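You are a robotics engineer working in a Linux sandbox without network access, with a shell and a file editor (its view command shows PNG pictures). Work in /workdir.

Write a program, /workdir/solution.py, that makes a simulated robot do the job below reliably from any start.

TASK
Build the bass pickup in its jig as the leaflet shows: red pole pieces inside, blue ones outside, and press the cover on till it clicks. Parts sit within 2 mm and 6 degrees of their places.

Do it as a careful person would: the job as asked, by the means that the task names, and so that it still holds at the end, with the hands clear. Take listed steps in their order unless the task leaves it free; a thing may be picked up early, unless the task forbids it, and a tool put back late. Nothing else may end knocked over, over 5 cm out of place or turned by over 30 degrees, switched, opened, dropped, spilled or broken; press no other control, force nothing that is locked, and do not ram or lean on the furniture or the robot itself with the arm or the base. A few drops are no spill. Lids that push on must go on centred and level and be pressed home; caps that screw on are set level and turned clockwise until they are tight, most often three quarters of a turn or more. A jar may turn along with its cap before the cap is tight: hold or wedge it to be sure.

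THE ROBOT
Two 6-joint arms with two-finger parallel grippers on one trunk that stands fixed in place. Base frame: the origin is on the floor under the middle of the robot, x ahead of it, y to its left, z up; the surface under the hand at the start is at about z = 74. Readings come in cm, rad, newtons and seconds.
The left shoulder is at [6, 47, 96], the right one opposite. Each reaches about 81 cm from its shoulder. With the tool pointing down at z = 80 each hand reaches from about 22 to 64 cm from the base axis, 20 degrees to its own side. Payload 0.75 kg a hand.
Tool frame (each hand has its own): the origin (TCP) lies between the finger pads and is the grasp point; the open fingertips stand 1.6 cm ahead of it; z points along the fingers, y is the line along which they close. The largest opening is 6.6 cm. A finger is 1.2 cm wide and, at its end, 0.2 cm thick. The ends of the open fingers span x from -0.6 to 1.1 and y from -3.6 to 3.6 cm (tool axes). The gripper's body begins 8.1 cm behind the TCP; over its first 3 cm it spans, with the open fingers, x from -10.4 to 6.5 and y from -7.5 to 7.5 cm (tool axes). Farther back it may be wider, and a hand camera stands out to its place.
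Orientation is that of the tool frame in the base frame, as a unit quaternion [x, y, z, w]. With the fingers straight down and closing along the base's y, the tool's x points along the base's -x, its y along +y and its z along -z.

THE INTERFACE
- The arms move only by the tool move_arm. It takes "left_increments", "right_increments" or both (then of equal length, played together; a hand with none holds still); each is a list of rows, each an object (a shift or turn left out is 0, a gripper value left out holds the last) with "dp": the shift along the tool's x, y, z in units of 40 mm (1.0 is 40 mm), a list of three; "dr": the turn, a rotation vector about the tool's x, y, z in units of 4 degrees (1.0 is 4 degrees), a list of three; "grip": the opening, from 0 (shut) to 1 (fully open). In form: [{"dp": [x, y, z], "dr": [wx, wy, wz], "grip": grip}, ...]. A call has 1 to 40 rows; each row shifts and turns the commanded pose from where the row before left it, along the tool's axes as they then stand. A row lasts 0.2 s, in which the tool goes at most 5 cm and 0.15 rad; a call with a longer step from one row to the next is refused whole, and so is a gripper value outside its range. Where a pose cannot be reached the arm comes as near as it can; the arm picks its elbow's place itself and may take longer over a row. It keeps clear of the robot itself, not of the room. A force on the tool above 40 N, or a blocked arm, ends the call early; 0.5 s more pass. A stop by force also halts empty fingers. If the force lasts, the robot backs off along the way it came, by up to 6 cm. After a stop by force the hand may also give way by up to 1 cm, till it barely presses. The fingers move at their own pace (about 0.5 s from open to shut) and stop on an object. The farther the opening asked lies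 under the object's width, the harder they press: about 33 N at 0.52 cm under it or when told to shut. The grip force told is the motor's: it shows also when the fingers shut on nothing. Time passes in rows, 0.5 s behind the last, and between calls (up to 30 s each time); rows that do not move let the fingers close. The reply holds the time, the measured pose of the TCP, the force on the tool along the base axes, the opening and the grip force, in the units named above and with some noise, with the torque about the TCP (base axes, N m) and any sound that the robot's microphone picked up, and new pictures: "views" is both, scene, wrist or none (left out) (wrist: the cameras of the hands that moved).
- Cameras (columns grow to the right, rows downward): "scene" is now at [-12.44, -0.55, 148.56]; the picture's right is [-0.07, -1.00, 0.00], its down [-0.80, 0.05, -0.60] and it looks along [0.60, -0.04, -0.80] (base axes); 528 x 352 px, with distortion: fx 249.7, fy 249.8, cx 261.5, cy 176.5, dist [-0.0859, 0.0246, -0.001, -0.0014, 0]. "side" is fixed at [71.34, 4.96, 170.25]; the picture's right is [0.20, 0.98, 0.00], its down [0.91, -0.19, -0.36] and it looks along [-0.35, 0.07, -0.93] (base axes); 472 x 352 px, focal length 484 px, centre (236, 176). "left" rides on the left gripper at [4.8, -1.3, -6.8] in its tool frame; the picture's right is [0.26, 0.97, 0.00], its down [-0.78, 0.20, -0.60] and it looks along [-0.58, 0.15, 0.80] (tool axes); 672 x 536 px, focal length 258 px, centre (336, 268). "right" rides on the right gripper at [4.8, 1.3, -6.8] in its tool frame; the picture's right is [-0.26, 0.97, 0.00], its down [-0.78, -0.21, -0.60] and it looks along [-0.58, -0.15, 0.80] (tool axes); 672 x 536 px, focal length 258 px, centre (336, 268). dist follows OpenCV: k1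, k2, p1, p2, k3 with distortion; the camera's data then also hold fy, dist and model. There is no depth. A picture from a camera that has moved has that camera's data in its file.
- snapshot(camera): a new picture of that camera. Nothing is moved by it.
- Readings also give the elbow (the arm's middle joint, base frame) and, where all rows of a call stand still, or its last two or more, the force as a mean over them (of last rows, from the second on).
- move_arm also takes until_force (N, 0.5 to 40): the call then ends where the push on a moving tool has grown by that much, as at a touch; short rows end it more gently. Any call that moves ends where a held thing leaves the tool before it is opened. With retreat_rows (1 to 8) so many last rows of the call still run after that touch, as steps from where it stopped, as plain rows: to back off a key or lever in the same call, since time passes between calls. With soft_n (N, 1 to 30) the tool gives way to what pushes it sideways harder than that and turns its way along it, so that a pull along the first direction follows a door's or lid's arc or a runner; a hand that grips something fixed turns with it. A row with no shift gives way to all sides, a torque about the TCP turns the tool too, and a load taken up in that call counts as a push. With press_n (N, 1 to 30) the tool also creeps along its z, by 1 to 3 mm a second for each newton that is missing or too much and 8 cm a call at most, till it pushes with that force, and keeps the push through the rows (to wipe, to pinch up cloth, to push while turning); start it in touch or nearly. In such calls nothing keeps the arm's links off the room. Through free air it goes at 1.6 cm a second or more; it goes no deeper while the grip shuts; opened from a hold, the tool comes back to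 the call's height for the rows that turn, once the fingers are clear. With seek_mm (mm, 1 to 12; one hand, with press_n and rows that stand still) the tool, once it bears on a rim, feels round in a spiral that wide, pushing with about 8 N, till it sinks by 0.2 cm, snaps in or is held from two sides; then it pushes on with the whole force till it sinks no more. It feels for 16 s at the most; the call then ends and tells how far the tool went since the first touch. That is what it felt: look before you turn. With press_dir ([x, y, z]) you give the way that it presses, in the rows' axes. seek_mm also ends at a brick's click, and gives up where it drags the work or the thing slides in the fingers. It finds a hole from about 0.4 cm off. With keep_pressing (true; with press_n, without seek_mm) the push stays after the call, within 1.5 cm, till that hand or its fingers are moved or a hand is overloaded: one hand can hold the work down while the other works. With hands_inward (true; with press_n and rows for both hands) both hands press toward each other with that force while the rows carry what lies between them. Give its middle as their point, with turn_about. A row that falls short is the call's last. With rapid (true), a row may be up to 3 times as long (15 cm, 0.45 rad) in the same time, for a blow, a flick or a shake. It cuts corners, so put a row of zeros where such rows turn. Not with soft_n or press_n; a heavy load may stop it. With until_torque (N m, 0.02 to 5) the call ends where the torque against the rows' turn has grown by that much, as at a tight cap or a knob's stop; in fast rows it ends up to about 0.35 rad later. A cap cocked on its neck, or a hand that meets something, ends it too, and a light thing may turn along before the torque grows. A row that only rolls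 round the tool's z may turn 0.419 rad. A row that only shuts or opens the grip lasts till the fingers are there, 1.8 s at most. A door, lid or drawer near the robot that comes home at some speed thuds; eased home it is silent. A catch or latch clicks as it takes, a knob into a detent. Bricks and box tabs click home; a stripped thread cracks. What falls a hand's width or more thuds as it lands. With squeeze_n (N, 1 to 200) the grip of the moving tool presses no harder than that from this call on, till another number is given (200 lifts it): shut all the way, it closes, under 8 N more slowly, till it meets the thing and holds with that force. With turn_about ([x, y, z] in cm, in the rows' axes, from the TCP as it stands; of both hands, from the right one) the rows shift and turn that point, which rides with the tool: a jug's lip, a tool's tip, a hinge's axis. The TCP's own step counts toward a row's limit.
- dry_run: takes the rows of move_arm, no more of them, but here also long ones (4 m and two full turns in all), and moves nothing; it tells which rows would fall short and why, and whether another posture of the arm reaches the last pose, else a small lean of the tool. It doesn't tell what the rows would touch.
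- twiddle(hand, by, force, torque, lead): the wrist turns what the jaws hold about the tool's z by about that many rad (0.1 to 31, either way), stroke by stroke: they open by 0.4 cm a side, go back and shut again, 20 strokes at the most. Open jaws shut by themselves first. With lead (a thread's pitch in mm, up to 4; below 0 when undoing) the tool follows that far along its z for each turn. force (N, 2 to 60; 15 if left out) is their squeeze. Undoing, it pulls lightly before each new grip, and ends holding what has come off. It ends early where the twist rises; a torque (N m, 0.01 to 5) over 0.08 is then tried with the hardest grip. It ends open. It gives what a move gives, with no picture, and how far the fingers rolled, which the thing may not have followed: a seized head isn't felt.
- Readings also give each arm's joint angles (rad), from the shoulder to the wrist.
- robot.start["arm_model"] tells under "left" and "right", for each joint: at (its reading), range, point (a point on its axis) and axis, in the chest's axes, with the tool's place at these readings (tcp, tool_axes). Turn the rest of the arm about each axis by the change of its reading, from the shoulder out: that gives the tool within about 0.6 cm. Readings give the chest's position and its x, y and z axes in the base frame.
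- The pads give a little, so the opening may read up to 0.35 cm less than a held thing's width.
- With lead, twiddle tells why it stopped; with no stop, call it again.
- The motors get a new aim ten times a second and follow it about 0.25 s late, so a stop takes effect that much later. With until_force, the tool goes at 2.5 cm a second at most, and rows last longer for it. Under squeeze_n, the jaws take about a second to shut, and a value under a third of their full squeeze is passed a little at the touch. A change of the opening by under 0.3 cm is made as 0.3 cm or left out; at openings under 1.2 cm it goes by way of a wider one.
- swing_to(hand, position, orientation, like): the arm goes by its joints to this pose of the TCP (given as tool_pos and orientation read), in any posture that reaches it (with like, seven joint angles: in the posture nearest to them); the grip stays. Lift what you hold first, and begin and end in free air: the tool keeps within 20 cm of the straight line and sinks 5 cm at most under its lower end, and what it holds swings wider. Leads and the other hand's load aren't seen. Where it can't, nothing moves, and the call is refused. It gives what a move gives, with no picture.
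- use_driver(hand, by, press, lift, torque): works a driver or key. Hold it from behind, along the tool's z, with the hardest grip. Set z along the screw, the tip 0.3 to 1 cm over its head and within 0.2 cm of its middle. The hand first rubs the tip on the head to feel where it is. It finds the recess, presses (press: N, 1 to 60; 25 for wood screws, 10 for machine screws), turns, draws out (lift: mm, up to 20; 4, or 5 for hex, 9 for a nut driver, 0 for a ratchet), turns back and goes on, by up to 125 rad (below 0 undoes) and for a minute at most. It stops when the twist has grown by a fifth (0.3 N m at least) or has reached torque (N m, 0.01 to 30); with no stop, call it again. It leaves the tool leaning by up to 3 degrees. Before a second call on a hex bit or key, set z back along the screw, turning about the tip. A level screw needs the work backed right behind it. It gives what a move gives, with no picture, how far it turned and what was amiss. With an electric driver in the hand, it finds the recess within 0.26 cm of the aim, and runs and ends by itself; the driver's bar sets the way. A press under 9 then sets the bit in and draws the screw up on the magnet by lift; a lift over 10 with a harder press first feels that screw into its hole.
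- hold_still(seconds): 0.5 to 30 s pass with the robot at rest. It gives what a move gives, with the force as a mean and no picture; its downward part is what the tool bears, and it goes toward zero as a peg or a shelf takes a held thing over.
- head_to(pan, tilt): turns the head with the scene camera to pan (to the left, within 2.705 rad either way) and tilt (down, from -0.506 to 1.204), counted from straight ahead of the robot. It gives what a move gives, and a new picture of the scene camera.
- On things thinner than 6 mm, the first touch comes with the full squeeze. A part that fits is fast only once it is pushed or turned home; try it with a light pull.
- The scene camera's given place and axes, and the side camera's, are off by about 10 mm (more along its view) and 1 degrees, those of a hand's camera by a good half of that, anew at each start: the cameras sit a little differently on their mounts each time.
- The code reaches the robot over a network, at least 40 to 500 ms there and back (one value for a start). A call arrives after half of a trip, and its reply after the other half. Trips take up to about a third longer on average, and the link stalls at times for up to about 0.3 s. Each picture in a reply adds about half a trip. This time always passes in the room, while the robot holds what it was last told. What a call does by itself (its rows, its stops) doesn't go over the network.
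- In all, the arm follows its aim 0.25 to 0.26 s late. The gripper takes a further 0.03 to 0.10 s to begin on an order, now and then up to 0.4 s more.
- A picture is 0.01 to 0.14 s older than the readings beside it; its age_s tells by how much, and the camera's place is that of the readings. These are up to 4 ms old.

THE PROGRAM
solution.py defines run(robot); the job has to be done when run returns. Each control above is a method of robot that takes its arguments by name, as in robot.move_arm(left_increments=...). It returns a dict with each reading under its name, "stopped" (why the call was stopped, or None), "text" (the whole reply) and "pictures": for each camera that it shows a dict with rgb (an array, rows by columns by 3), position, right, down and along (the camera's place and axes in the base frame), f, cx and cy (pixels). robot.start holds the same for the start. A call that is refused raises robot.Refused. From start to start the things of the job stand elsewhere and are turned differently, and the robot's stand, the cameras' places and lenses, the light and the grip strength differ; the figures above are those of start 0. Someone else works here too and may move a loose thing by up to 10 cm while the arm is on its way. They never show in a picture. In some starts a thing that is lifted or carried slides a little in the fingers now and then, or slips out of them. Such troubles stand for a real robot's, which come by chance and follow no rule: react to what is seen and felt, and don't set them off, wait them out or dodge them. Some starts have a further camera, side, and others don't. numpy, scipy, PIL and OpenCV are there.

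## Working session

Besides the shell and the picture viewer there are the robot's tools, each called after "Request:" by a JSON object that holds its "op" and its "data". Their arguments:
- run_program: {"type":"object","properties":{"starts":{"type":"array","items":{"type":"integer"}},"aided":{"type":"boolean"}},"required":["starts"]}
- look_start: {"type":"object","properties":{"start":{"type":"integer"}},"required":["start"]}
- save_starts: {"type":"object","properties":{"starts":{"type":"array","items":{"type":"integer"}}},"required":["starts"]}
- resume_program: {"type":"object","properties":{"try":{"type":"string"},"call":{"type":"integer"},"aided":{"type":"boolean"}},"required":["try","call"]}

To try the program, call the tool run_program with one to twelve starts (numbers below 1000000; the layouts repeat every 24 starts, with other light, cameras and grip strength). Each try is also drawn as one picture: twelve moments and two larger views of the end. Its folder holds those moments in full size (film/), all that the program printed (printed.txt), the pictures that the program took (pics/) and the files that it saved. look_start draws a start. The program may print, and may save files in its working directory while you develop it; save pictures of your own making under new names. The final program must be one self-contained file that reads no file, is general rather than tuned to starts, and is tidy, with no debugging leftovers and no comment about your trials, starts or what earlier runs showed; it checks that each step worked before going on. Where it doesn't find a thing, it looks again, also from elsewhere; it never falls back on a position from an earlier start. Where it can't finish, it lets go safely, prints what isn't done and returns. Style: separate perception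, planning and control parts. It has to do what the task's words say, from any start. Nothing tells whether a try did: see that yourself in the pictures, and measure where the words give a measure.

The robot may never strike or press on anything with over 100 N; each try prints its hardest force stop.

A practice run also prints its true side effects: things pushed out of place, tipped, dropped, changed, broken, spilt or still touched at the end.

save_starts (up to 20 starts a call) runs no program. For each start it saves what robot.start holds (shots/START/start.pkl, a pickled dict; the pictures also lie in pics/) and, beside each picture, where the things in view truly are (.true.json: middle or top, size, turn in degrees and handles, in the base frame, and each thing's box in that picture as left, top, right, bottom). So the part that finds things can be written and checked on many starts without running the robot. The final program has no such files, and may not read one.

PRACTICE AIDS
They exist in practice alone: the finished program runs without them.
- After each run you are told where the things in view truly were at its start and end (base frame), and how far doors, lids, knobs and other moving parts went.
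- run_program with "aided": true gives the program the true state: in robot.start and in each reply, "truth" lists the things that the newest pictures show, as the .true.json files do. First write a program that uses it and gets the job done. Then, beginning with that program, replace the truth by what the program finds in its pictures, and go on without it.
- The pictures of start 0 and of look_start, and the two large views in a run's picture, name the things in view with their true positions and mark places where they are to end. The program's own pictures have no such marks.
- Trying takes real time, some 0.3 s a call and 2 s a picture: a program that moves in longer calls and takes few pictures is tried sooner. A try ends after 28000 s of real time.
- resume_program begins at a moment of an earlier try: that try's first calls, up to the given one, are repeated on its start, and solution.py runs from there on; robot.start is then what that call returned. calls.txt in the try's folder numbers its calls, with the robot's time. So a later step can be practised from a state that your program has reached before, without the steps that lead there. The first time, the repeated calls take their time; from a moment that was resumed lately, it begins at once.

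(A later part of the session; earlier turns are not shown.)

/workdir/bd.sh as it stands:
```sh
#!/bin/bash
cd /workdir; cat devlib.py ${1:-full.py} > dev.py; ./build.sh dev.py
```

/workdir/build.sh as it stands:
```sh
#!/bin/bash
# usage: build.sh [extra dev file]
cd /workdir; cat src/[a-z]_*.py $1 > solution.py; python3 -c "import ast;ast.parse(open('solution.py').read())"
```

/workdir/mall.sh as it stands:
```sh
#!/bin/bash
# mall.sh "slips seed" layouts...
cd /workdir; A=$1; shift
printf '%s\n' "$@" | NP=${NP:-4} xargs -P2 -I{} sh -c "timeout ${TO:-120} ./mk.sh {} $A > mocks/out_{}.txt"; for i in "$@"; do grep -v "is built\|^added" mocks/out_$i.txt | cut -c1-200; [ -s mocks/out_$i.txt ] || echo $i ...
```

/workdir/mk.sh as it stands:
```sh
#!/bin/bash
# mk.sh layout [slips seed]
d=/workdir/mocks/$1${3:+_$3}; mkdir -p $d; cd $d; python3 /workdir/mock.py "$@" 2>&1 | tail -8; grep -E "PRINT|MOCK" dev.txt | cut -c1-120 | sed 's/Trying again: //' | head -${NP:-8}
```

```bash
cd /workdir; cat src/i_task.py; cat full.py; cat devlib.py
```

```text
# ======================================================================================
# The job
# ======================================================================================

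# Where a part is aimed, attempt by attempt: toward the shoulder and to the side of its seat.
AIMS = ((0, 0), (0.04, 0), (0.1, 0), (0.05, 0.07), (0.05, -0.07))

# Look by look: the height under which a part counts as home, and else where along it and how
# deep it is pressed. The cover is home when it clicks; only the last look goes by its height.
LIGHT_PRESSES = ((0.27, (0, 0.6)), (0.34, (0, 1.8)), (0.41, None))
COVER_PRESSES = ((-np.inf, (0, 5)), (-np.inf, (1.9, 6)), (-np.inf, (-1.9, 6)), (0.02, None))


class Builder:
    """Works through the leaflet's steps with one hand at a time."""

    def __init__(self, robot):
        self.arms = [Arm(robot, side) for side in ("left", "right")]
        self.bench = Bench()
        self.active = None
        self.last_seen = None           # where a part was when it got lost
        self.random = np.random.default_rng(0)

    def park(self, arm):
        side = np.sign(arm.chain.shoulder[1])
        arm.travel(pose(hand_axes(-0.3 * side, 0), (30, 42 * side, TABLE_Z + 26)),
                   self.bench.obstacles())

    def use(self, arm):
        if self.active not in (None, arm):
            self.park(self.active)
        self.active = arm

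    def calibrate(self, arm):
        """Looks at the bare baseplate in many postures; gives the pictures."""
        bench, taken, pictures = self.bench, [], []
        self.use(arm)
        for count in range(16):
            if bench.jig is None:
                point = np.array([54.0, 5.0 + (0, 12, -12, 24)[count % 4], TABLE_Z])
                tool = aimed_at(arm.model, point, bearing(arm.model, point) + 0.3, 25 * DEG,
                                30 + count // 4 * 2)
            else:
                tool = plate_view(arm.model, bench.jig, taken, bench.obstacles(),
                                  6 if bench.calibration.agreeing(arm.model) < 3 else 3)
            if tool is None:
                break
            arm.travel(tool, bench.obstacles(), FULL_OPENING)
            view = arm.look()
            taken.append(view.q)
            pictures.append(view.picture)
            fit = find_plate(view, bench.jig)
            if fit is not None:
                bench.calibration.add(arm.model, view, fit)
                if bench.calibration.agreeing(arm.model) >= 9:
                    break
        if bench.jig is None or bench.calibration.agreeing(arm.model) < 5:
            raise Trouble(f"the {arm.side} camera did not find the baseplate")
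        return pictures

    def survey(self):
        """Calibrates both arms, then finds the leaflet, the rack and the parts."""
        bench = self.bench
        self.park(self.arms[1])
        pictures = [(arm.model, picture) for arm in self.arms for picture in self.calibrate(arm)]
        bench.plate = bench.jig
        bench.find_fixtures([model.view(picture, FULL_OPENING) for model, picture in pictures])
        self.search()

    def search(self):
        """Looks over the table, first where a part got lost, till all parts are found."""
        bench, cells, near = self.bench, table_cells(), self.last_seen
        weights = 1.0 * (bench.fixtures()[0].distance(cells) > 0)
        if near is not None:
            weights *= 0.04 + np.exp(-(norm((cells - near)[:, :2], axis=1) / 11) ** 2)
        for count in range(16):
            if not bench.missing() and (bench.leaflet is not None or bench.fitted or count > 7):
                break
            options = [(*search_view(arm.model, cells, weights, bench, self.random), arm)
                       for arm in self.arms]
            _, tool, arm = max(options, key=lambda o: o[0] * (1.6 if o[2] is self.active else 1))
            if tool is not None:
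                self.use(arm)
                arm.travel(tool, bench.obstacles(), FULL_OPENING)
                view = arm.look()
                bench.find_fixtures([view])
                bench.remeasure(view)
                bench.discover(view, anywhere=near is not None or count > 7)
                weights[well_seen(view, cells, bench.screens())] *= 0.25
        self.last_seen = None

    def locate(self, arm, thing, grasp, views):
        """Measures a thing under the hand, and makes sure that the grasp still fits it."""
        bench, planned = self.bench, thing.T
        views.append(arm.look())
        bench.loose.remove(thing)
        T = measure_loose(views, thing, bench.screens())
        if T is None:
            self.last_seen = thing.middle
            raise Trouble(f"the {thing.name} is not where it was")
        thing.T = min(equivalents(T, thing.shape), key=lambda T: norm(T - planned))
        thing.seen_from = norm(thing.middle - views[-1].eye)
        if len(views) == 1:
            bench.remeasure(views[0], [thing.solid])
        bench.loose.append(thing)
        tool = thing.T @ grasp.taking
        if (turn_between(planned, thing.T) > 20 * DEG
                or strain(arm.model, tool, 0.5) == np.inf
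                or clearance(tool, grasp.opening(thing.shape), bench.obstacles(thing)) < -0.05):
            raise Trouble(f"the {thing.name} needs another grasp")

    def take(self, arm, carry):
        """Picks a thing up."""
        bench, thing, grasp = self.bench, carry.thing, carry.grasp
        thing.T, opening, views = carry.source, grasp.opening(thing.shape), []
        arm.travel(lifted(thing.T @ grasp.taking), bench.obstacles(), opening)
        self.locate(arm, thing, grasp, views)
        arm.approach(raised(thing.T @ grasp.taking, HOVER))
        self.locate(arm, thing, grasp, views)
        arm.lower(inv(grasp.taking), thing.T, 0.05, rubs=3)
        arm.grip(0)
        bench.loose.remove(thing)
        if not arm.holds(thing):
            self.last_seen = thing.middle
            arm.grip(opening)
            raise Trouble(f"the fingers did not close on the {thing.name}")
        held = inv(grasp.tool)
        held[::2, 3] = (inv(arm.tool) @ thing.T)[::2, 3]
        arm.load = Thing(thing.name, held, moves=thing.moves)
        arm.slide(lifted(arm.tool))

    def check_load(self, arm):
        """Measures the part in the fingers; gives the picture, and whether it was seen."""
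        view = arm.look()
        held = self.bench.measure_held(view, arm.load)
        if held is not None:
            arm.load.T = held
        return view, held is not None

    def let_go(self, arm, play):
        load, arm.load = arm.load, None
        arm.grip(arm.opening + play + 0.1)
        arm.slide(lifted(arm.tool))

    def set_down(self, arm, T):
        """Leaves the held part on the table."""
        bench, load = self.bench, arm.load
        arm.travel(raised(T, 3) @ inv(load.T), bench.obstacles())
        planned = load.T
        self.check_load(arm)
        if turn_between(planned, load.T) > 10 * DEG:
            raise Trouble(f"the {load.name} has turned in the fingers")
        arm.approach(raised(T, 1.2) @ inv(load.T))
        arm.lower(load.T, T, -0.1, rubs=1)
        load.moves += 1
        bench.loose.append(load.moved(arm.tool))
        self.let_go(arm, GRASP_PLAY)

    def free_hand(self):
        """Puts away what a hand still holds after a mishap."""
        arm = self.active
        if arm and arm.load:
            arm.slide(lifted(arm.tool))
            self.check_load(arm)
            T = resting_place(self.bench, arm.model, arm.tool, arm.load)
            if T is None:
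                raise Trouble(f"there is no place to leave the {arm.load.name}")
            self.set_down(arm, T)

    def looks_caught(self, arm, goal, in_doubt):
        """Whether the picture, too, has the held part in its seat."""
        if not self.check_load(arm)[1]:
            return in_doubt
        T = inv(goal) @ arm.tool @ arm.load.T
        return (norm(T[:2, 3]) < 0.45 and T[2, 3] < entry_height(arm.load.name) - 0.1
                and tilt_of(T) < (15 if arm.load.is_pole else 5) * DEG)

    def insert(self, arm, seat):
        """Lowers the held part into its seat, given in the plate's axes, and lets go."""
        bench, load, entry = self.bench, arm.load, entry_height(arm.load.name)
        taken = load.T
        for attempt, (inward, aside) in enumerate(AIMS):
            tool = seat_view(arm.model, load, bench.plate @ seat, bench)
            if attempt:
                arm.slide(raised(arm.tool, 2.4), 0.4)
                arm.slide(tool)
            else:
                arm.travel(tool, bench.obstacles())
            view, seen = self.check_load(arm)
            screens = [load.solid.moved(view.tool)]
            bench.measure_plate(view, screens)
            seating = plan_seating(arm.model, load, bench.measure_seat(view, seat, screens), bench)
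            if not seen or seating is None or turn_between(taken, load.T) > 15 * DEG:
                raise Trouble(f"the {load.name} sits badly in the fingers")
            goal, stop = seating
            goal = shift(*inward * arm.inward + aside * np.cross(UP, arm.inward)) @ goal
            arm.approach(raised(goal, entry + 1.1) @ inv(load.T))
            if (arm.lower(load.T, goal, stop, entry) < max(stop + 0.1, entry - CAUGHT)
                    and self.looks_caught(arm, goal, attempt > 0 or not load.is_pole)):
                self.let_go(arm, RELEASE_PLAY)
                return
            if turn_between(taken, load.T) > 15 * DEG:
                break
        raise Trouble(f"the {load.name} does not go in")

    def press(self, arm, thing, along, depth):
        """Presses on a part's top with the shut fingers."""
        bench, point = self.bench, apply(thing.T, (along, 0, thing.shape.height))
        obstacles = [solid for solid in bench.obstacles() if solid.top > point[2] - 0.1]
        tool = press_pose(arm.model, point, obstacles)
        if tool is not None:
            arm.travel(lifted(tool), bench.obstacles(), 0.0)
            arm.approach(raised(tool, 1.2))
            contact = pose(None, point)
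            arm.lower(inv(tool) @ contact, contact, 0.0, rubs=1)
            arm.bear_down(depth)
            arm.slide(lifted(arm.tool))

    def inspect(self, arm, part, tool):
        """A part that was put on its seat as it is seen there, and how high it sits."""
        bench, thing = self.bench, part.moved(self.bench.plate)
        arm.travel(inspection_view(arm.model, tool, thing, bench), bench.obstacles(), FULL_OPENING)
        view = arm.look()
        bench.measure_plate(view, [thing.solid])
        T = bench.measure_fitted(view, part)
        if T is None:
            return None, np.inf
        ends = np.outer((-0.3, 0.3), (part.shape.length, 0, 0))
        return Thing(part.name, T), apply(T, ends)[:, 2].max() - bench.plate[2, 3]

    def bring_home(self, arm, part, tool):
        """Checks a part that was put on its seat, and presses it if need be; tells if it is home."""
        snaps = part.name == "cover"
        for low_enough, press in COVER_PRESSES if snaps else LIGHT_PRESSES:
            if snaps and arm.clicked:
                return True
            thing, height = self.inspect(arm, part, tool)
            if height < low_enough:
                return True
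            if press is None or height > (0.55 if snaps else entry_height(part.name) - 0.25):
                self.bench.loose += [thing] if thing else []
                return False
            self.press(arm, thing, *press)

    def move_part(self, name, seat):
        """One pick and place toward a step; gives the tool's pose at the seat if it ended there."""
        bench = self.bench
        self.free_hand()
        self.search()
        models = [arm.model for arm in self.arms]
        carry = (not bench.fitted and plan_clearing(bench, models)
                 or plan_step(bench, models, name, seat))
        if carry is None:
            bench.loose = [thing for thing in bench.loose if thing.name != name]
            raise Missing(f"no {name} is in reach")
        arm = next(arm for arm in self.arms if arm.model is carry.grasp.model)
        self.use(arm)
        self.take(arm, carry)
        if not carry.to_seat:
            self.set_down(arm, carry.target)
            return None
        arm.clicked = False
        try:
            self.insert(arm, pose(rot_z(yaw_of(inv(bench.plate) @ carry.target)), seat[:3, 3]))
        except Trouble:
            if arm.load or norm((arm.tool - bench.plate @ seat)[:2, 3]) > 4:
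                raise
        return carry.target @ carry.grasp.tool

    def do_step(self, name, seat):
        """Fits one part, trying again after every mishap."""
        part, tool, patience = Thing(name, seat), None, 14
        for arm in self.arms:
            arm.model.shunned = []
        while patience > 0:
            patience -= 1
            try:
                tool = self.move_part(name, seat) if tool is None else tool
                if tool is not None:
                    if self.bring_home(self.active, part, tool):
                        self.bench.fitted.append(part)
                        return
                    tool, self.last_seen = None, self.bench.plate[:3, 3]
                    print(f"Trying again: the {name} is not on its seat.")
            except Trouble as trouble:
                print(f"Trying again: {trouble}.")
                if isinstance(trouble, Missing):
                    patience -= 3
                elif isinstance(trouble, Slipped):
                    self.last_seen = tip_of(self.active.tool)
                else:
                    self.active.model.shunned.append(self.active.tool)
        raise Trouble(f"the {name} could not be fitted")

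    def withdraw(self):
        """Leaves both hands empty and clear of the work."""
        for _ in range(3):
            try:
                self.free_hand()
                if self.active:
                    self.park(self.active)
                return
            except Trouble as trouble:
                print(f"While withdrawing: {trouble}.")


def run(robot):
    builder = Builder(robot)
    try:
        builder.survey()
        for name, seat in STEPS:
            builder.do_step(name, seat)
        print("The pickup is built and its cover has clicked home.")
    except (Trouble, robot.Refused) as trouble:
        left = [name for name, _ in STEPS[len(builder.bench.fitted):]]
        print(f"Stopped: {trouble}. Not fitted: {', '.join(left)}.")
    builder.withdraw()
_run=run
def run(robot):
    import resource
    try: _run(robot)
    except Exception: P(traceback.format_exc());raise
    finally:
        P('END',N(),time.strftime('%X'),'cpu %.0f mem %.0f'%(time.process_time(),resource.getrusage(0).ru_maxrss/1000));finish()

import pickle,json,glob,os,time,traceback
np.set_printoptions(precision=2,suppress=True,linewidth=220,floatmode='fixed')
_out=open('dev.txt','w')
def P(*a): _out.write(' '.join(map(str,a))+'\n');_out.flush()
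class Counting:
    def __init__(s,robot,n=0): s.r=robot;s.n=n;s.start=robot.start;s.Refused=robot.Refused;s.log=[]
    def __getattr__(s,k):
        f=getattr(s.r,k)
        def g(**kw):
            s.n+=1;r=f(**kw)
            s.log.append((s.n,k,kw,{a:b for a,b in r.items() if a not in('pictures',)}))
            if r.get('stopped'): P('  STOP',s.n,r['stopped'])
            for l in r.get('text','').split('\n'):
                if 'out of reach' in l or l and not l.startswith(('hardest','left','right','time_s','chest','head pan','Shown','pict','stops so far','stopped in')) and k!='snapshot': P('  TEXT',s.n,l[:260])
            return r
        return g
def bgr(p): return np.ascontiguousarray(np.clip(p['rgb'] if isinstance(p,dict) else p.rgb,0,255).astype(np.uint8)[...,::-1])
def gam(i,g=0.55): return (255*(i/255.)**g).astype(np.uint8)
def overlay(v,items,size=240,pad=12,g=.7,text='',screens=()):
    U=[]
    for sh,T in items:
        e=sh.edges(apply(inv(T),v.eye));P_=apply(T,e.points);U.append((v.project(P_),v.sees(P_,screens)))
    u=np.clip(U[0][0],0,v.size);c=(u.min(0)+u.max(0))/2;s=size/(np.ptp(u,axis=0).max()+2*pad)
    A=np.array([[s,0,size/2-s*c[0]],[0,s,size/2-s*c[1]]]);im=gam(cv2.warpAffine(bgr(v),A,(size,size),flags=cv2.INTER_CUBIC),g)
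    for k,(u,ok) in enumerate(U):
        for p in (u[ok]-c)*s+size/2: cv2.circle(im,(int(p[0]*16),int(p[1]*16)),11,[(0,255,0),(255,255,0),(255,0,255)][min(k,2)],-1,cv2.LINE_AA,4)
    cv2.putText(im,text,(3,14),0,.45,(0,255,255));return im
SHEET=[]
def sheet(name='sheet.png',cols=8):
    if SHEET:
        n=-len(SHEET)%cols;L=SHEET+[SHEET[0]*0]*n
        cv2.imwrite(name,np.vstack([np.hstack(L[i:i+cols]) for i in range(0,len(L),cols)]))
def rel(T,S):
    if T is None: return 'None'
    e=untwist(inv(S)@T);return '[%.1f %.1f %.1f|%.1f %.1f %.1f]'%(*e[:3]*10,*e[3:]/DEG)
def tt(t): return t and (t.name,t.T,t.seen_from,t.moves)
def save_state(B,tag):
    b=B.bench;r=B.arms[0].robot
    pickle.dump(dict(n=r.n,start={**r.start,'pictures':{k:{**v,'rgb':np.zeros(v['rgb'].shape[:2]+(0,))} for k,v in r.start['pictures'].items()}},arms={a.side:(a.model.x,a.command,a.drift,{k:v for k,v in a.reply.items() if k!='pictures'},a.sinking,tt(a.load)) for a in B.arms},jig=b.jig,plate=b.plate,leaflet=b.leaflet,rack=b.rack,
      loose=[tt(t) for t in b.loose],fitted=[tt(t) for t in b.fitted],active=B.active and B.active.side,last_seen=B.last_seen),open('state_%s.pkl'%tag,'wb'));P('checkpoint',tag,'t=%.0f'%(B.active.reply['time_s'] if B.active else 0),time.strftime('%X'))
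def load_state(robot,path):
    S=pickle.load(open(path,'rb'));robot=Counting(robot,S['n']);robot.start=S['start'];B=Builder(robot);b=B.bench
    for a in B.arms:
        a.model.x,a.command,a.drift,r,a.sinking,l=S['arms'][a.side];a.note(r);a.load=l and Thing(*l)
        if a.side==S['active']: B.active=a
    b.calibration.jig,b.plate,b.leaflet,b.rack=S['jig'],S['plate'],S['leaflet'],S['rack'];b.loose=[Thing(*t) for t in S['loose']];b.fitted=[Thing(*t) for t in S['fitted']]
    B.last_seen=S.get('last_seen');return B
def hook(owner,name):
    def deco(w):
        if isinstance(owner,dict):
            f=owner[name];owner[name]=lambda *a,**k:w(f,*a,**k)
        else:
            f=getattr(owner,name);setattr(owner,name,lambda *a,**k:w(f,*a,**k))
        return w
    return deco
G=globals();CUR={}
def N(): return CUR['B'].arms[0].robot.n
def show_map(b): return ' '.join('%s(%.1f,%.1f%s)'%(t.name[:3]+t.name[-4],*t.T[:2,3],',L' if t.is_lying else '') for t in b.loose)
@hook(Builder,'__init__')
def _(f,B,robot): CUR['B']=B;f(B,robot if isinstance(robot,Counting) else Counting(robot))
@hook(Builder,'calibrate')
def _(f,B,a):
    r=f(B,a);c=B.bench.calibration;P('cal',a.side,len(r),a.model.x[:6]/DEG,c.jig[:3,3],'%.1f'%(yaw_of(c.jig)/DEG),norm(c.misses(c.jig),axis=1).round().astype(int)[-len(r):]);return r
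@hook(Builder,'search')
def _(f,B,*a,**k):
    m=B.bench.missing();n=N();f(B,*a,**k)
    if m: b=B.bench;P('search',len(m),'calls',n,N(),'missing',b.missing(),show_map(b),'leaflet',b.leaflet is not None and b.leaflet[:2,3],'rack',b.rack is not None and b.rack[:2,3])
def print(*a): P('PRINT',N(),*a)
@hook(Builder,'move_part')
def _(f,B,name,seat): save_state(B,str(N()));return f(B,name,seat)
@hook(Builder,'locate')
def _(f,B,arm,thing,grasp,views):
    T=thing.T;n=len(B.bench.loose)
    try: f(B,arm,thing,grasp,views)
    except Trouble:
        if views: SHEET.append(overlay(views[-1],[(thing.shape,thing.T)],text='%d LOCATE'%N(),pad=40))
        raise
    finally:
        if norm((T-thing.T)[:3,3])>.4 or n!=len(B.bench.loose): P('  located',N(),rel(thing.T,T),show_map(B.bench) if n!=len(B.bench.loose) else '')
@hook(Arm,'bear_down')
def _(f,a,depth):
    T=a.tool;o=[];send=a.send;r=unit((T[:3,3]-a.chain.shoulder)*(1,1,0));A=np.array([r,np.cross(UP,r),UP]);n=N()
    def s(rows,**kw): send(rows,**kw);o.append('%.0f,%.0f,%.1f/%.0f,%.0f,%.0f'%(*A@(tip_of(a.tool)-tip_of(T))*10,*A@a.reply[a.side+'_contact_force']))
    a.send=s
    try: return f(a,depth)
    finally: del a.send;P('  bear',n,depth,a.clicked,' '.join(o))
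@hook(G,'plan_clearing')
@hook(G,'plan_step')
def _(f,b,models,name='clearing',*seat):
    t=time.time();c=f(b,models,*((name,*seat) if seat else ()))
    if c is None: seat and P('PLAN none',name,show_map(b));return c
    ch=c.grasp.model.chain;P('PLAN',N(),name,c.source[:2,3],'seat' if c.to_seat else c.target[:2,3],'L' if ch.shoulder[1]>0 else 'R','skew %.0f'%(c.grasp.skew/DEG)*(c.grasp.skew!=0),'lean %.0f off %.1f cost %.1f span %.1f %.1f (%.1fs)'%(np.arcsin(c.grasp.tool[0,2])/DEG,tip_of(c.grasp.tool)[0],c.cost,ch.span(c.source@c.grasp.taking),ch.span(c.target@c.grasp.tool),time.time()-t));return c
@hook(G,'plan_seating')
def _(f,m,load,seat,b):
    r=f(m,load,seat,b)
    if r is None or tilt_of(r[0])>.01: P('  seating',r and (tilt_of(r[0])/DEG,r[1]))
    return r
@hook(Bench,'measure_held')
def _(f,b,v,load):
    h=f(b,v,load);P('  held',N(),rel(h,load.T));CUR['held']=(load.shape,v.tool@(load.T if h is None else h))
    if h is None: SHEET.append(overlay(v,[CUR['held']],text='%d NOT held'%N(),pad=30))
    return h
@hook(Bench,'measure_plate')
def _(f,b,v,screens=()):
    r=f(b,v,screens)
    if not r or norm((b.plate-b.jig)[:3,3])>.15: P('  plate',r,rel(b.plate,b.jig))
    if CUR['B'].active.load: SHEET.append(overlay(v,[(Assembly(b.fitted),b.plate),CUR['held']],text='%d seat'%N()))
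    return r
@hook(Bench,'measure_fitted')
def _(f,b,v,part):
    T=f(b,v,part);P('  fitted',N(),part.name,rel(T,b.plate@part.T));SHEET.append(overlay(v,[(part.shape,b.plate@part.T if T is None else T)],text='%d fitted'%N(),pad=25));return T
@hook(Arm,'lower')
def _(f,a,held,goal,*k,**kw):
    r=unit((goal[:3,3]-a.chain.shoulder)*(1,1,0));A=np.array([r,np.cross(UP,r),UP]);o=[];n=N();send=a.send;rows=[]
    def pos(): return '%.1f,%.1f,%.1f'%tuple(A@(a.tool@held-goal)[:3,3]*10)
    def s(rows,**kw): send(rows,**kw);o.append(('p' if not any(rows[0]['dr']) else 'n')+pos())
    o.append(pos());a.send=s
    try: return f(a,held,goal,*k,**kw)
    finally: del a.send;P('  lower',n,'%.2f'%k[0],len(o),' '.join(o[1:] if len(k)>1 else o[-1:]))
@hook(Arm,'grip')
def _(f,a,o): f(a,o);o==0 and min(abs(a.opening-w) for w in(.8,2.08,4.87))>.06 and P('  grip',N(),a.opening)
def finish():
    sheet();pickle.dump(CUR['B'].arms[0].robot.log,open('log.pkl','wb'))
```

```bash
cd /workdir; ./bd.sh; time TO=280 ./mall.sh "" 1 7 2>&1 | tail -30
```

```text
1 seated 11 click True t 831 cpu 45 hits []
7 seated 11 click True t 769 cpu 47 hits []
real	0m47.487s
user	1m32.137s
sys	0m0.391s
```

Request:
{"op": "run_program", "data": {"starts": [49,52,55,59,60,61,62,64,67,69], "aided": true}}

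```text
start 49: the program ran to its end; ended at 1507 s after 746 calls; force stops 0; side effects: none; picture: runs/030_start49/film.png
truly, at the start (base frame, cm): cream coil middle [57.0, -5.4, 74.6], turned -166.0 degrees; black coil middle [42.7, 5.3, 74.6], turned -32.0 degrees; tall red pole piece middle [46.0, 26.8, 75.0], turned 119.0 degrees; tall red pole piece middle [59.0, 13.8, 75.0], turned 132.0 degrees; tall red pole piece middle [62.4, 14.9, 75.0], turned 92.0 degrees; tall red pole piece middle [42.4, 15.2, 75.0], turned 145.0 degrees; short blue pole piece middle [29.3, 10.3, 74.9], turned -142.0 degrees; short blue pole piece middle [42.6, 42.7, 74.9], turned -43.0 degrees; short blue pole piece middle [36.0, 16.2, 74.9], turned -151.0 degrees; short blue pole piece middle [59.6, 27.6, 74.9], turned -18.0 degrees; pickup cover middle [52.4, -18.7, 74.9], turned -110.0 degrees; pickup baseplate middle [52.0, 10.0, 76.0], turned -90.0 degrees
truly, at the end (base frame, cm): cream coil middle [50.9, 9.9, 76.3], turned -90.0 degrees; black coil middle [53.2, 10.0, 76.3], turned -90.0 degrees; tall red pole piece middle [53.2, 10.9, 76.7], turned 52.0 degrees; tall red pole piece middle [50.9, 10.9, 76.7], turned 86.0 degrees; tall red pole piece middle [50.9, 9.0, 76.7], turned 3.0 degrees; tall red pole piece middle [53.2, 9.0, 76.7], turned -124.0 degrees; short blue pole piece middle [50.9, 12.8, 76.6], turned -98.0 degrees; short blue pole piece middle [53.1, 12.8, 76.6], turned 56.0 degrees; short blue pole piece middle [53.2, 7.1, 76.6], turned -43.0 degrees; short blue pole piece middle [50.9, 7.1, 76.6], turned 12.0 degrees; pickup cover middle [52.0, 10.0, 76.6], turned -90.0 degrees; red scrap tray middle [46.0, -51.8,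 75.4], turned -90.0 degrees; thumb nut middle [45.7, -67.2, 88.2], turned -90.0 degrees; silver-topped valve middle [45.7, -72.6, 81.1], turned -90.0 degrees; valve cage middle [45.7, -75.0, 82.6], turned -90.0 degrees; silver-topped valve middle [45.7, -77.4, 81.1], turned -90.0 degrees

start 52: the program ran to its end; ended at 984 s after 609 calls; force stops 0; side effects: none; picture: runs/030_start52/film.png
truly, at the start (base frame, cm): cream coil middle [38.1, 12.5, 74.6], turned 164.0 degrees; black coil middle [53.2, -22.4, 74.6], turned 12.0 degrees; tall red pole piece middle [49.1, -8.3, 75.0], turned 124.0 degrees; tall red pole piece middle [66.5, 21.9, 75.0], turned -141.0 degrees; short blue pole piece middle [54.0, 30.2, 75.7], turned -73.0 degrees; short blue pole piece middle [50.8, 33.2, 74.9], turned 173.0 degrees; short blue pole piece middle [60.0, 29.9, 74.9], turned 15.0 degrees; short blue pole piece middle [36.8, 26.4, 74.9], turned 51.0 degrees; pickup cover middle [42.3, -15.8, 74.9], turned -82.0 degrees; pickup baseplate middle [52.0, 5.0, 76.0], turned -90.0 degrees; pickup leaflet middle [70.9, -3.3, 87.3], turned -93.0 degrees
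truly, at the end (base frame, cm): cream coil middle [50.9, 5.0, 76.3], turned -90.0 degrees; black coil middle [53.2, 5.0, 76.3], turned 90.0 degrees; tall red pole piece middle [53.2, 4.0, 76.7], turned -123.0 degrees; tall red pole piece middle [50.9, 4.0, 76.7], turned -131.0 degrees; tall red pole piece middle [50.9, 5.9, 76.7], turned 174.0 degrees; tall red pole piece middle [53.2, 5.9, 76.7], turned 91.0 degrees; short blue pole piece middle [50.9, 2.1, 76.6], turned -41.0 degrees; short blue pole piece middle [53.1, 2.1, 76.6], turned -22.0 degrees; short blue pole piece middle [53.2, 7.8, 76.6], turned 123.0 degrees; short blue pole piece middle [50.9, 7.8, 76.6], turned -128.0 degrees; pickup cover middle [52.0, 4.9, 76.6], turned -90.0 degrees; red scrap tray middle [46.0, -56.8, 75.4], turned -90.0 degrees; thumb nut middle [45.7, -72.2, 88.2], turned -90.0 degrees; silver-topped valve middle [45.7, -77.6, 81.1], turned -90.0 degrees; valve cage middle [45.7, -80.0, 82.6], turned -90.0 degrees

start 55: the program ran to its end; ended at 865 s after 552 calls; force stops 0; side effects: none; picture: runs/030_start55/film.png
truly, at the start (base frame, cm): cream coil middle [61.5, 12.7, 74.6], turned -117.0 degrees; black coil middle [41.8, 12.1, 74.6], turned 48.0 degrees; tall red pole piece middle [40.5, 33.5, 75.0], turned -20.0 degrees; tall red pole piece middle [59.8, 3.2, 75.0], turned -77.0 degrees; tall red pole piece middle [35.5, 3.0, 75.0], turned 87.0 degrees; tall red pole piece middle [48.2, -1.1, 75.0], turned 112.0 degrees; short blue pole piece middle [42.8, 2.4, 74.9], turned -48.0 degrees; short blue pole piece middle [43.4, 21.1, 74.9], turned 51.0 degrees; short blue pole piece middle [52.9, -0.3, 74.9], turned 37.0 degrees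; short blue pole piece middle [42.3, 26.4, 74.9], turned -128.0 degrees; pickup cover middle [42.3, -18.9, 74.9], turned -169.0 degrees; pickup baseplate middle [52.0, 10.0, 76.0], turned -90.0 degrees; pickup leaflet middle [79.6, 9.8, 87.3], turned -99.0 degrees
truly, at the end (base frame, cm): cream coil middle [50.9, 10.0, 76.3], turned -90.0 degrees; black coil middle [53.2, 9.9, 76.3], turned 90.0 degrees; tall red pole piece middle [53.2, 9.0, 76.7], turned 71.0 degrees; tall red pole piece middle [50.9, 9.0, 76.7], turned 0.0 degrees; tall red pole piece middle [53.2, 10.9, 76.7], turned -170.0 degrees; tall red pole piece middle [50.9, 10.9, 76.7], turned 81.0 degrees; short blue pole piece middle [53.2, 12.8, 76.7], turned -34.0 degrees; short blue pole piece middle [53.2, 7.1, 76.6], turned 157.0 degrees; short blue pole piece middle [50.9, 7.1, 76.6], turned 25.0 degrees; short blue pole piece middle [50.9, 12.8, 76.6], turned -67.0 degrees; pickup cover middle [52.0, 10.0, 76.6], turned 91.0 degrees; red scrap tray middle [46.0, -51.8, 75.4], turned -90.0 degrees; thumb nut middle [45.7, -67.2, 88.2], turned -90.0 degrees; silver-topped valve middle [45.7, -72.6, 81.1], turned -90.0 degrees; valve cage middle [45.7, -75.0, 82.6], turned -90.0 degrees; silver-topped valve middle [45.7, -77.4, 81.1], turned -90.0 degrees

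start 59: the program ran to its end; ended at 1004 s after 568 calls; force stops 0; side effects: none; picture: runs/030_start59/film.png
truly, at the start (base frame, cm): cream coil middle [42.2, 15.7, 74.6], turned -63.0 degrees; black coil middle [34.5, 6.1, 74.6], turned -93.0 degrees; tall red pole piece middle [30.6, 20.2, 75.0], turned 31.0 degrees; tall red pole piece middle [60.5, 16.2, 75.0], turned 63.0 degrees; tall red pole piece middle [48.8, 18.7, 75.0], turned -23.0 degrees; tall red pole piece middle [43.4, 34.2, 75.0], turned 30.0 degrees; short blue pole piece middle [33.7, 26.5, 74.9], turned -149.0 degrees; short blue pole piece middle [41.7, 26.4, 74.9], turned 62.0 degrees; short blue pole piece middle [61.0, 13.5, 74.9], turned 176.0 degrees; short blue pole piece middle [30.3, 32.8, 74.9], turned 3.0 degrees; pickup cover middle [45.2, -20.2, 74.9], turned 156.0 degrees; pickup baseplate middle [52.0, 10.0, 76.0], turned -90.0 degrees
truly, at the end (base frame, cm): cream coil middle [51.0, 9.9, 76.3], turned 90.0 degrees; black coil middle [53.2, 9.9, 76.3], turned -90.0 degrees; tall red pole piece middle [50.9, 10.9, 76.7], turned 122.0 degrees; tall red pole piece middle [51.0, 9.0, 76.7], turned -28.0 degrees; tall red pole piece middle [53.2, 10.9, 76.7], turned 7.0 degrees; tall red pole piece middle [53.2, 9.0, 76.7], turned 123.0 degrees; short blue pole piece middle [53.1, 12.8, 76.6], turned 107.0 degrees; short blue pole piece middle [50.9, 12.8, 76.6], turned 122.0 degrees; short blue pole piece middle [51.0, 7.1, 76.6], turned 146.0 degrees; short blue pole piece middle [53.2, 7.1, 76.6], turned 108.0 degrees; pickup cover middle [52.1, 9.9, 76.6], turned -89.0 degrees; red scrap tray middle [46.0, -51.8, 75.4], turned -90.0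 degrees; thumb nut middle [45.7, -67.2, 88.2], turned -90.0 degrees; silver-topped valve middle [45.7, -72.6, 81.1], turned -90.0 degrees; valve cage middle [45.7, -75.0, 82.6], turned -90.0 degrees; silver-topped valve middle [45.7, -77.4, 81.1], turned -90.0 degrees

start 60: the program ran to its end; ended at 842 s after 570 calls; force stops 0; side effects: none; picture: runs/030_start60/film.png
truly, at the start (base frame, cm): cream coil middle [40.4, -6.4, 74.6], turned -3.0 degrees; black coil middle [62.8, -3.3, 74.6], turned -119.0 degrees; tall red pole piece middle [61.4, 14.7, 75.0], turned -75.0 degrees; tall red pole piece middle [48.7, 30.4, 75.0], turned 52.0 degrees; tall red pole piece middle [59.1, 31.3, 75.0], turned 30.0 degrees; tall red pole piece middle [62.4, 5.4, 75.0], turned 65.0 degrees; short blue pole piece middle [44.1, 10.6, 74.9], turned 68.0 degrees; short blue pole piece middle [41.0, 9.3, 74.9], turned 160.0 degrees; short blue pole piece middle [33.0, 15.9, 74.9], turned -46.0 degrees; short blue pole piece middle [43.3, 24.4, 74.9], turned 36.0 degrees; pickup cover middle [37.6, -28.3, 74.9], turned 136.0 degrees; pickup baseplate middle [52.0, 0.0, 76.0], turned -90.0 degrees
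truly, at the end (base frame, cm): cream coil middle [50.9, -0.1, 76.3], turned -90.0 degrees; black coil middle [53.1, -0.1, 76.3], turned -90.0 degrees; tall red pole piece middle [53.1, 0.9, 76.7], turned -32.0 degrees; tall red pole piece middle [53.1, -1.0, 76.7], turned -159.0 degrees; tall red pole piece middle [50.8, 0.9, 76.7], turned 59.0 degrees; tall red pole piece middle [50.8, -1.0, 76.7], turned 79.0 degrees; short blue pole piece middle [53.1, 2.8, 76.6], turned -157.0 degrees; short blue pole piece middle [53.0, -2.9, 76.6], turned 144.0 degrees; short blue pole piece middle [50.8, -2.9, 76.6], turned -137.0 degrees; short blue pole piece middle [50.8, 2.8, 76.6], turned -160.0 degrees; pickup cover middle [51.9, -0.1, 76.6], turned -90.0 degrees; red scrap tray middle [46.0, -61.8, 75.4], turned -90.0 degrees; thumb nut middle [45.7, -77.2, 88.2], turned -90.0 degrees

start 61: the program ran to its end; ended at 655 s after 292 calls; force stops 0; side effects: none; picture: runs/030_start61/film.png
truly, at the start (base frame, cm): cream coil middle [32.8, -15.7, 74.6], turned -41.0 degrees; black coil middle [41.3, 8.9, 74.6], turned -169.0 degrees; tall red pole piece middle [37.6, 28.7, 75.0], turned 58.0 degrees; tall red pole piece middle [42.7, -1.8, 75.0], turned -86.0 degrees; tall red pole piece middle [38.4, 1.0, 75.0], turned 112.0 degrees; tall red pole piece middle [57.1, 17.9, 75.0], turned 86.0 degrees; short blue pole piece middle [52.9, 33.5, 74.9], turned -56.0 degrees; short blue pole piece middle [61.6, 25.7, 74.9], turned -19.0 degrees; short blue pole piece middle [55.5, -15.7, 74.9], turned -12.0 degrees; short blue pole piece middle [38.1, -7.2, 74.9], turned -169.0 degrees; pickup cover middle [46.9, -17.7, 74.9], turned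 133.0 degrees; pickup baseplate middle [52.0, 0.0, 76.0], turned -90.0 degrees
truly, at the end (base frame, cm): cream coil middle [50.8, 0.0, 76.3], turned -91.0 degrees; black coil middle [53.1, 0.0, 76.3], turned 90.0 degrees; tall red pole piece middle [37.6, 28.7, 75.0], turned 58.0 degrees; tall red pole piece middle [53.0, -1.0, 76.7], turned 2.0 degrees; tall red pole piece middle [53.1, 0.9, 76.7], turned -126.0 degrees; tall red pole piece middle [50.8, 0.9, 76.7], turned 101.0 degrees; short blue pole piece middle [52.9, 33.5, 74.9], turned -56.0 degrees; short blue pole piece middle [61.6, 25.7, 74.9], turned -19.0 degrees; short blue pole piece middle [55.5, -15.7, 74.9], turned -12.0 degrees; short blue pole piece middle [38.1, -7.2, 74.9], turned -169.0 degrees; pickup cover middle [46.9, -17.7, 74.9], turned 133.0 degrees; red scrap tray middle [46.0, -61.8, 75.4], turned -90.0 degrees; thumb nut middle [45.7, -77.2, 88.2], turned -90.0 degrees

start 62: the program ran to its end; ended at 871 s after 540 calls; force stops 0; side effects: none; picture: runs/030_start62/film.png
truly, at the start (base frame, cm): cream coil middle [29.9, -5.7, 74.6], turned -102.0 degrees; black coil middle [60.0, -21.2, 74.6], turned -113.0 degrees; tall red pole piece middle [61.4, -9.0, 75.0], turned -126.0 degrees; tall red pole piece middle [55.7, 36.5, 75.0], turned -24.0 degrees; tall red pole piece middle [43.7, 17.3, 75.0], turned -114.0 degrees; tall red pole piece middle [45.5, -16.0, 75.0], turned -56.0 degrees; short blue pole piece middle [43.4, 5.1, 74.9], turned 178.0 degrees; short blue pole piece middle [38.2, -5.6, 74.9], turned 5.0 degrees; short blue pole piece middle [60.0, 9.8, 74.9], turned 165.0 degrees; short blue pole piece middle [35.1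, 5.2, 74.9], turned 134.0 degrees; pickup cover middle [53.1, -37.4, 74.9], turned 64.0 degrees; pickup baseplate middle [52.0, 0.0, 76.0], turned -90.0 degrees
truly, at the end (base frame, cm): cream coil middle [50.9, 0.0, 76.3], turned -90.0 degrees; black coil middle [53.1, 0.0, 76.3], turned -90.0 degrees; tall red pole piece middle [50.9, -0.9, 76.7], turned -67.0 degrees; tall red pole piece middle [53.1, 1.0, 76.7], turned 81.0 degrees; tall red pole piece middle [50.9, 1.0, 76.7], turned -10.0 degrees; tall red pole piece middle [53.1, -1.0, 76.7], turned 94.0 degrees; short blue pole piece middle [53.1, 2.9, 76.6], turned -77.0 degrees; short blue pole piece middle [50.9, 2.9, 76.6], turned 80.0 degrees; short blue pole piece middle [50.9, -2.8, 76.6], turned -148.0 degrees; short blue pole piece middle [53.1, -2.8, 76.6], turned 148.0 degrees; pickup cover middle [52.0, 0.0, 76.6], turned 90.0 degrees; red scrap tray middle [46.0, -61.8, 75.4], turned -90.0 degrees; thumb nut middle [45.7, -77.2, 88.2], turned -90.0 degrees

start 64: the program ran to its end; ended at 889 s after 567 calls; force stops 0; side effects: none; picture: runs/030_start64/film.png
truly, at the start (base frame, cm): cream coil middle [38.8, 4.1, 74.6], turned 74.0 degrees; black coil middle [33.3, -16.7, 74.6], turned 145.0 degrees; tall red pole piece middle [45.7, 28.2, 75.0], turned 41.0 degrees; tall red pole piece middle [48.5, 28.4, 75.0], turned 150.0 degrees; tall red pole piece middle [40.3, -2.9, 75.0], turned -7.0 degrees; tall red pole piece middle [44.9, 21.4, 75.0], turned 51.0 degrees; short blue pole piece middle [68.7, 21.8, 74.9], turned -5.0 degrees; short blue pole piece middle [61.3, 15.9, 74.9], turned 78.0 degrees; short blue pole piece middle [59.4,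 -10.3, 74.9], turned 170.0 degrees; short blue pole piece middle [60.6, 24.5, 74.9], turned 82.0 degrees; pickup cover middle [40.9, -30.8, 74.9], turned -140.0 degrees; pickup baseplate middle [52.0, 0.0, 76.0], turned -90.0 degrees
truly, at the end (base frame, cm): cream coil middle [50.9, 0.0, 76.3], turned 90.0 degrees; black coil middle [53.1, 0.0, 76.3], turned 90.0 degrees; tall red pole piece middle [50.9, 0.9, 76.7], turned 146.0 degrees; tall red pole piece middle [53.1, -0.9, 76.7], turned -57.0 degrees; tall red pole piece middle [53.1, 1.0, 76.7], turned 100.0 degrees; tall red pole piece middle [50.9, -1.0, 76.7], turned 146.0 degrees; short blue pole piece middle [50.9, -2.8, 76.6], turned -52.0 degrees; short blue pole piece middle [51.0, 2.8, 76.6], turned 62.0 degrees; short blue pole piece middle [53.1, -2.8, 76.6], turned 123.0 degrees; short blue pole piece middle [53.1, 2.8, 76.6], turned 156.0 degrees; pickup cover middle [52.0, 0.0, 76.6], turned 89.0 degrees; red scrap tray middle [46.0, -61.8, 75.4], turned -90.0 degrees; thumb nut middle [45.7, -77.2, 88.2], turned -90.0 degrees

start 67: the program ran to its end; ended at 912 s after 556 calls; force stops 0; side effects: none; picture: runs/030_start67/film.png
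truly, at the start (base frame, cm): cream coil middle [33.0, -15.0, 74.6], turned 58.0 degrees; black coil middle [60.7, 12.2, 74.6], turned 15.0 degrees; tall red pole piece middle [43.6, 25.9, 75.0], turned 135.0 degrees; tall red pole piece middle [62.1, 25.6, 75.0], turned 8.0 degrees; tall red pole piece middle [52.2, -13.5, 75.0], turned 161.0 degrees; tall red pole piece middle [63.2, -3.1, 75.0], turned 13.0 degrees; short blue pole piece middle [30.7, 11.9, 74.9], turned 44.0 degrees; short blue pole piece middle [39.0, 1.2, 74.9], turned -118.0 degrees; short blue pole piece middle [43.8, 9.0, 74.9], turned -65.0 degrees; short blue pole piece middle [62.0, 5.4, 74.9], turned -47.0 degrees; pickup cover middle [58.0, -21.2, 74.9], turned -95.0 degrees; pickup baseplate middle [52.0, 0.0, 76.0], turned -90.0 degrees
truly, at the end (base frame, cm): cream coil middle [50.9, -0.1, 76.3], turned -90.0 degrees; black coil middle [53.1, -0.1, 76.3], turned -90.0 degrees; tall red pole piece middle [53.1, 0.9, 76.7], turned -60.0 degrees; tall red pole piece middle [50.8, 0.9, 76.7], turned 9.0 degrees; tall red pole piece middle [53.1, -1.0, 76.7], turned -79.0 degrees; tall red pole piece middle [50.9, -1.0, 76.7], turned 79.0 degrees; short blue pole piece middle [53.1, -2.9, 76.6], turned -30.0 degrees; short blue pole piece middle [50.9, 2.8, 76.6], turned 1.0 degrees; short blue pole piece middle [53.1, 2.8, 76.6], turned 67.0 degrees; short blue pole piece middle [50.9, -2.9, 76.6], turned -124.0 degrees; pickup cover middle [52.0, -0.1, 76.6], turned -90.0 degrees; red scrap tray middle [46.0, -61.8, 75.4], turned -90.0 degrees

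start 69: the program ran to its end; ended at 979 s after 591 calls; force stops 0; side effects: none; picture: runs/030_start69/film.png
truly, at the start (base frame, cm): cream coil middle [35.3, -2.3, 74.6], turned 172.0 degrees; black coil middle [47.8, -19.5, 74.6], turned -153.0 degrees; tall red pole piece middle [31.3, 1.9, 75.0], turned -108.0 degrees; tall red pole piece middle [42.4, -1.2, 75.0], turned 44.0 degrees; tall red pole piece middle [61.6, -7.4, 75.0], turned 149.0 degrees; tall red pole piece middle [44.7, 7.1, 75.0], turned -40.0 degrees; short blue pole piece middle [66.9, 25.9, 74.9], turned -33.0 degrees; short blue pole piece middle [42.1, -5.5, 74.9], turned -45.0 degrees; short blue pole piece middle [39.0, 4.7, 74.9], turned -64.0 degrees; short blue pole piece middle [58.3, -11.1, 74.9], turned -39.0 degrees; pickup cover middle [50.2, -28.1, 74.9], turned -174.0 degrees; pickup baseplate middle [52.0, 0.0, 76.0], turned -90.0 degrees
truly, at the end (base frame, cm): cream coil middle [50.9, 0.0, 76.3], turned -90.0 degrees; black coil middle [53.2, 0.0, 76.3], turned -90.0 degrees; tall red pole piece middle [50.9, 1.0, 76.7], turned -13.0 degrees; tall red pole piece middle [53.2, -1.0, 76.7], turned 134.0 degrees; tall red pole piece middle [50.9, -0.9, 76.7], turned -138.0 degrees; tall red pole piece middle [53.2, 0.9, 76.7], turned 18.0 degrees; short blue pole piece middle [50.9, -2.8, 76.6], turned 14.0 degrees; short blue pole piece middle [53.2, 2.8, 76.6], turned 13.0 degrees; short blue pole piece middle [50.9, 2.9, 76.6], turned 65.0 degrees; short blue pole piece middle [53.2, -2.8, 76.6], turned -19.0 degrees; pickup cover middle [52.0, 0.0, 76.6], turned 90.0 degrees; red scrap tray middle [46.0, -61.8, 75.4], turned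 -90.0 degrees; thumb nut middle [45.7, -77.2, 88.2], turned -90.0 degrees
```

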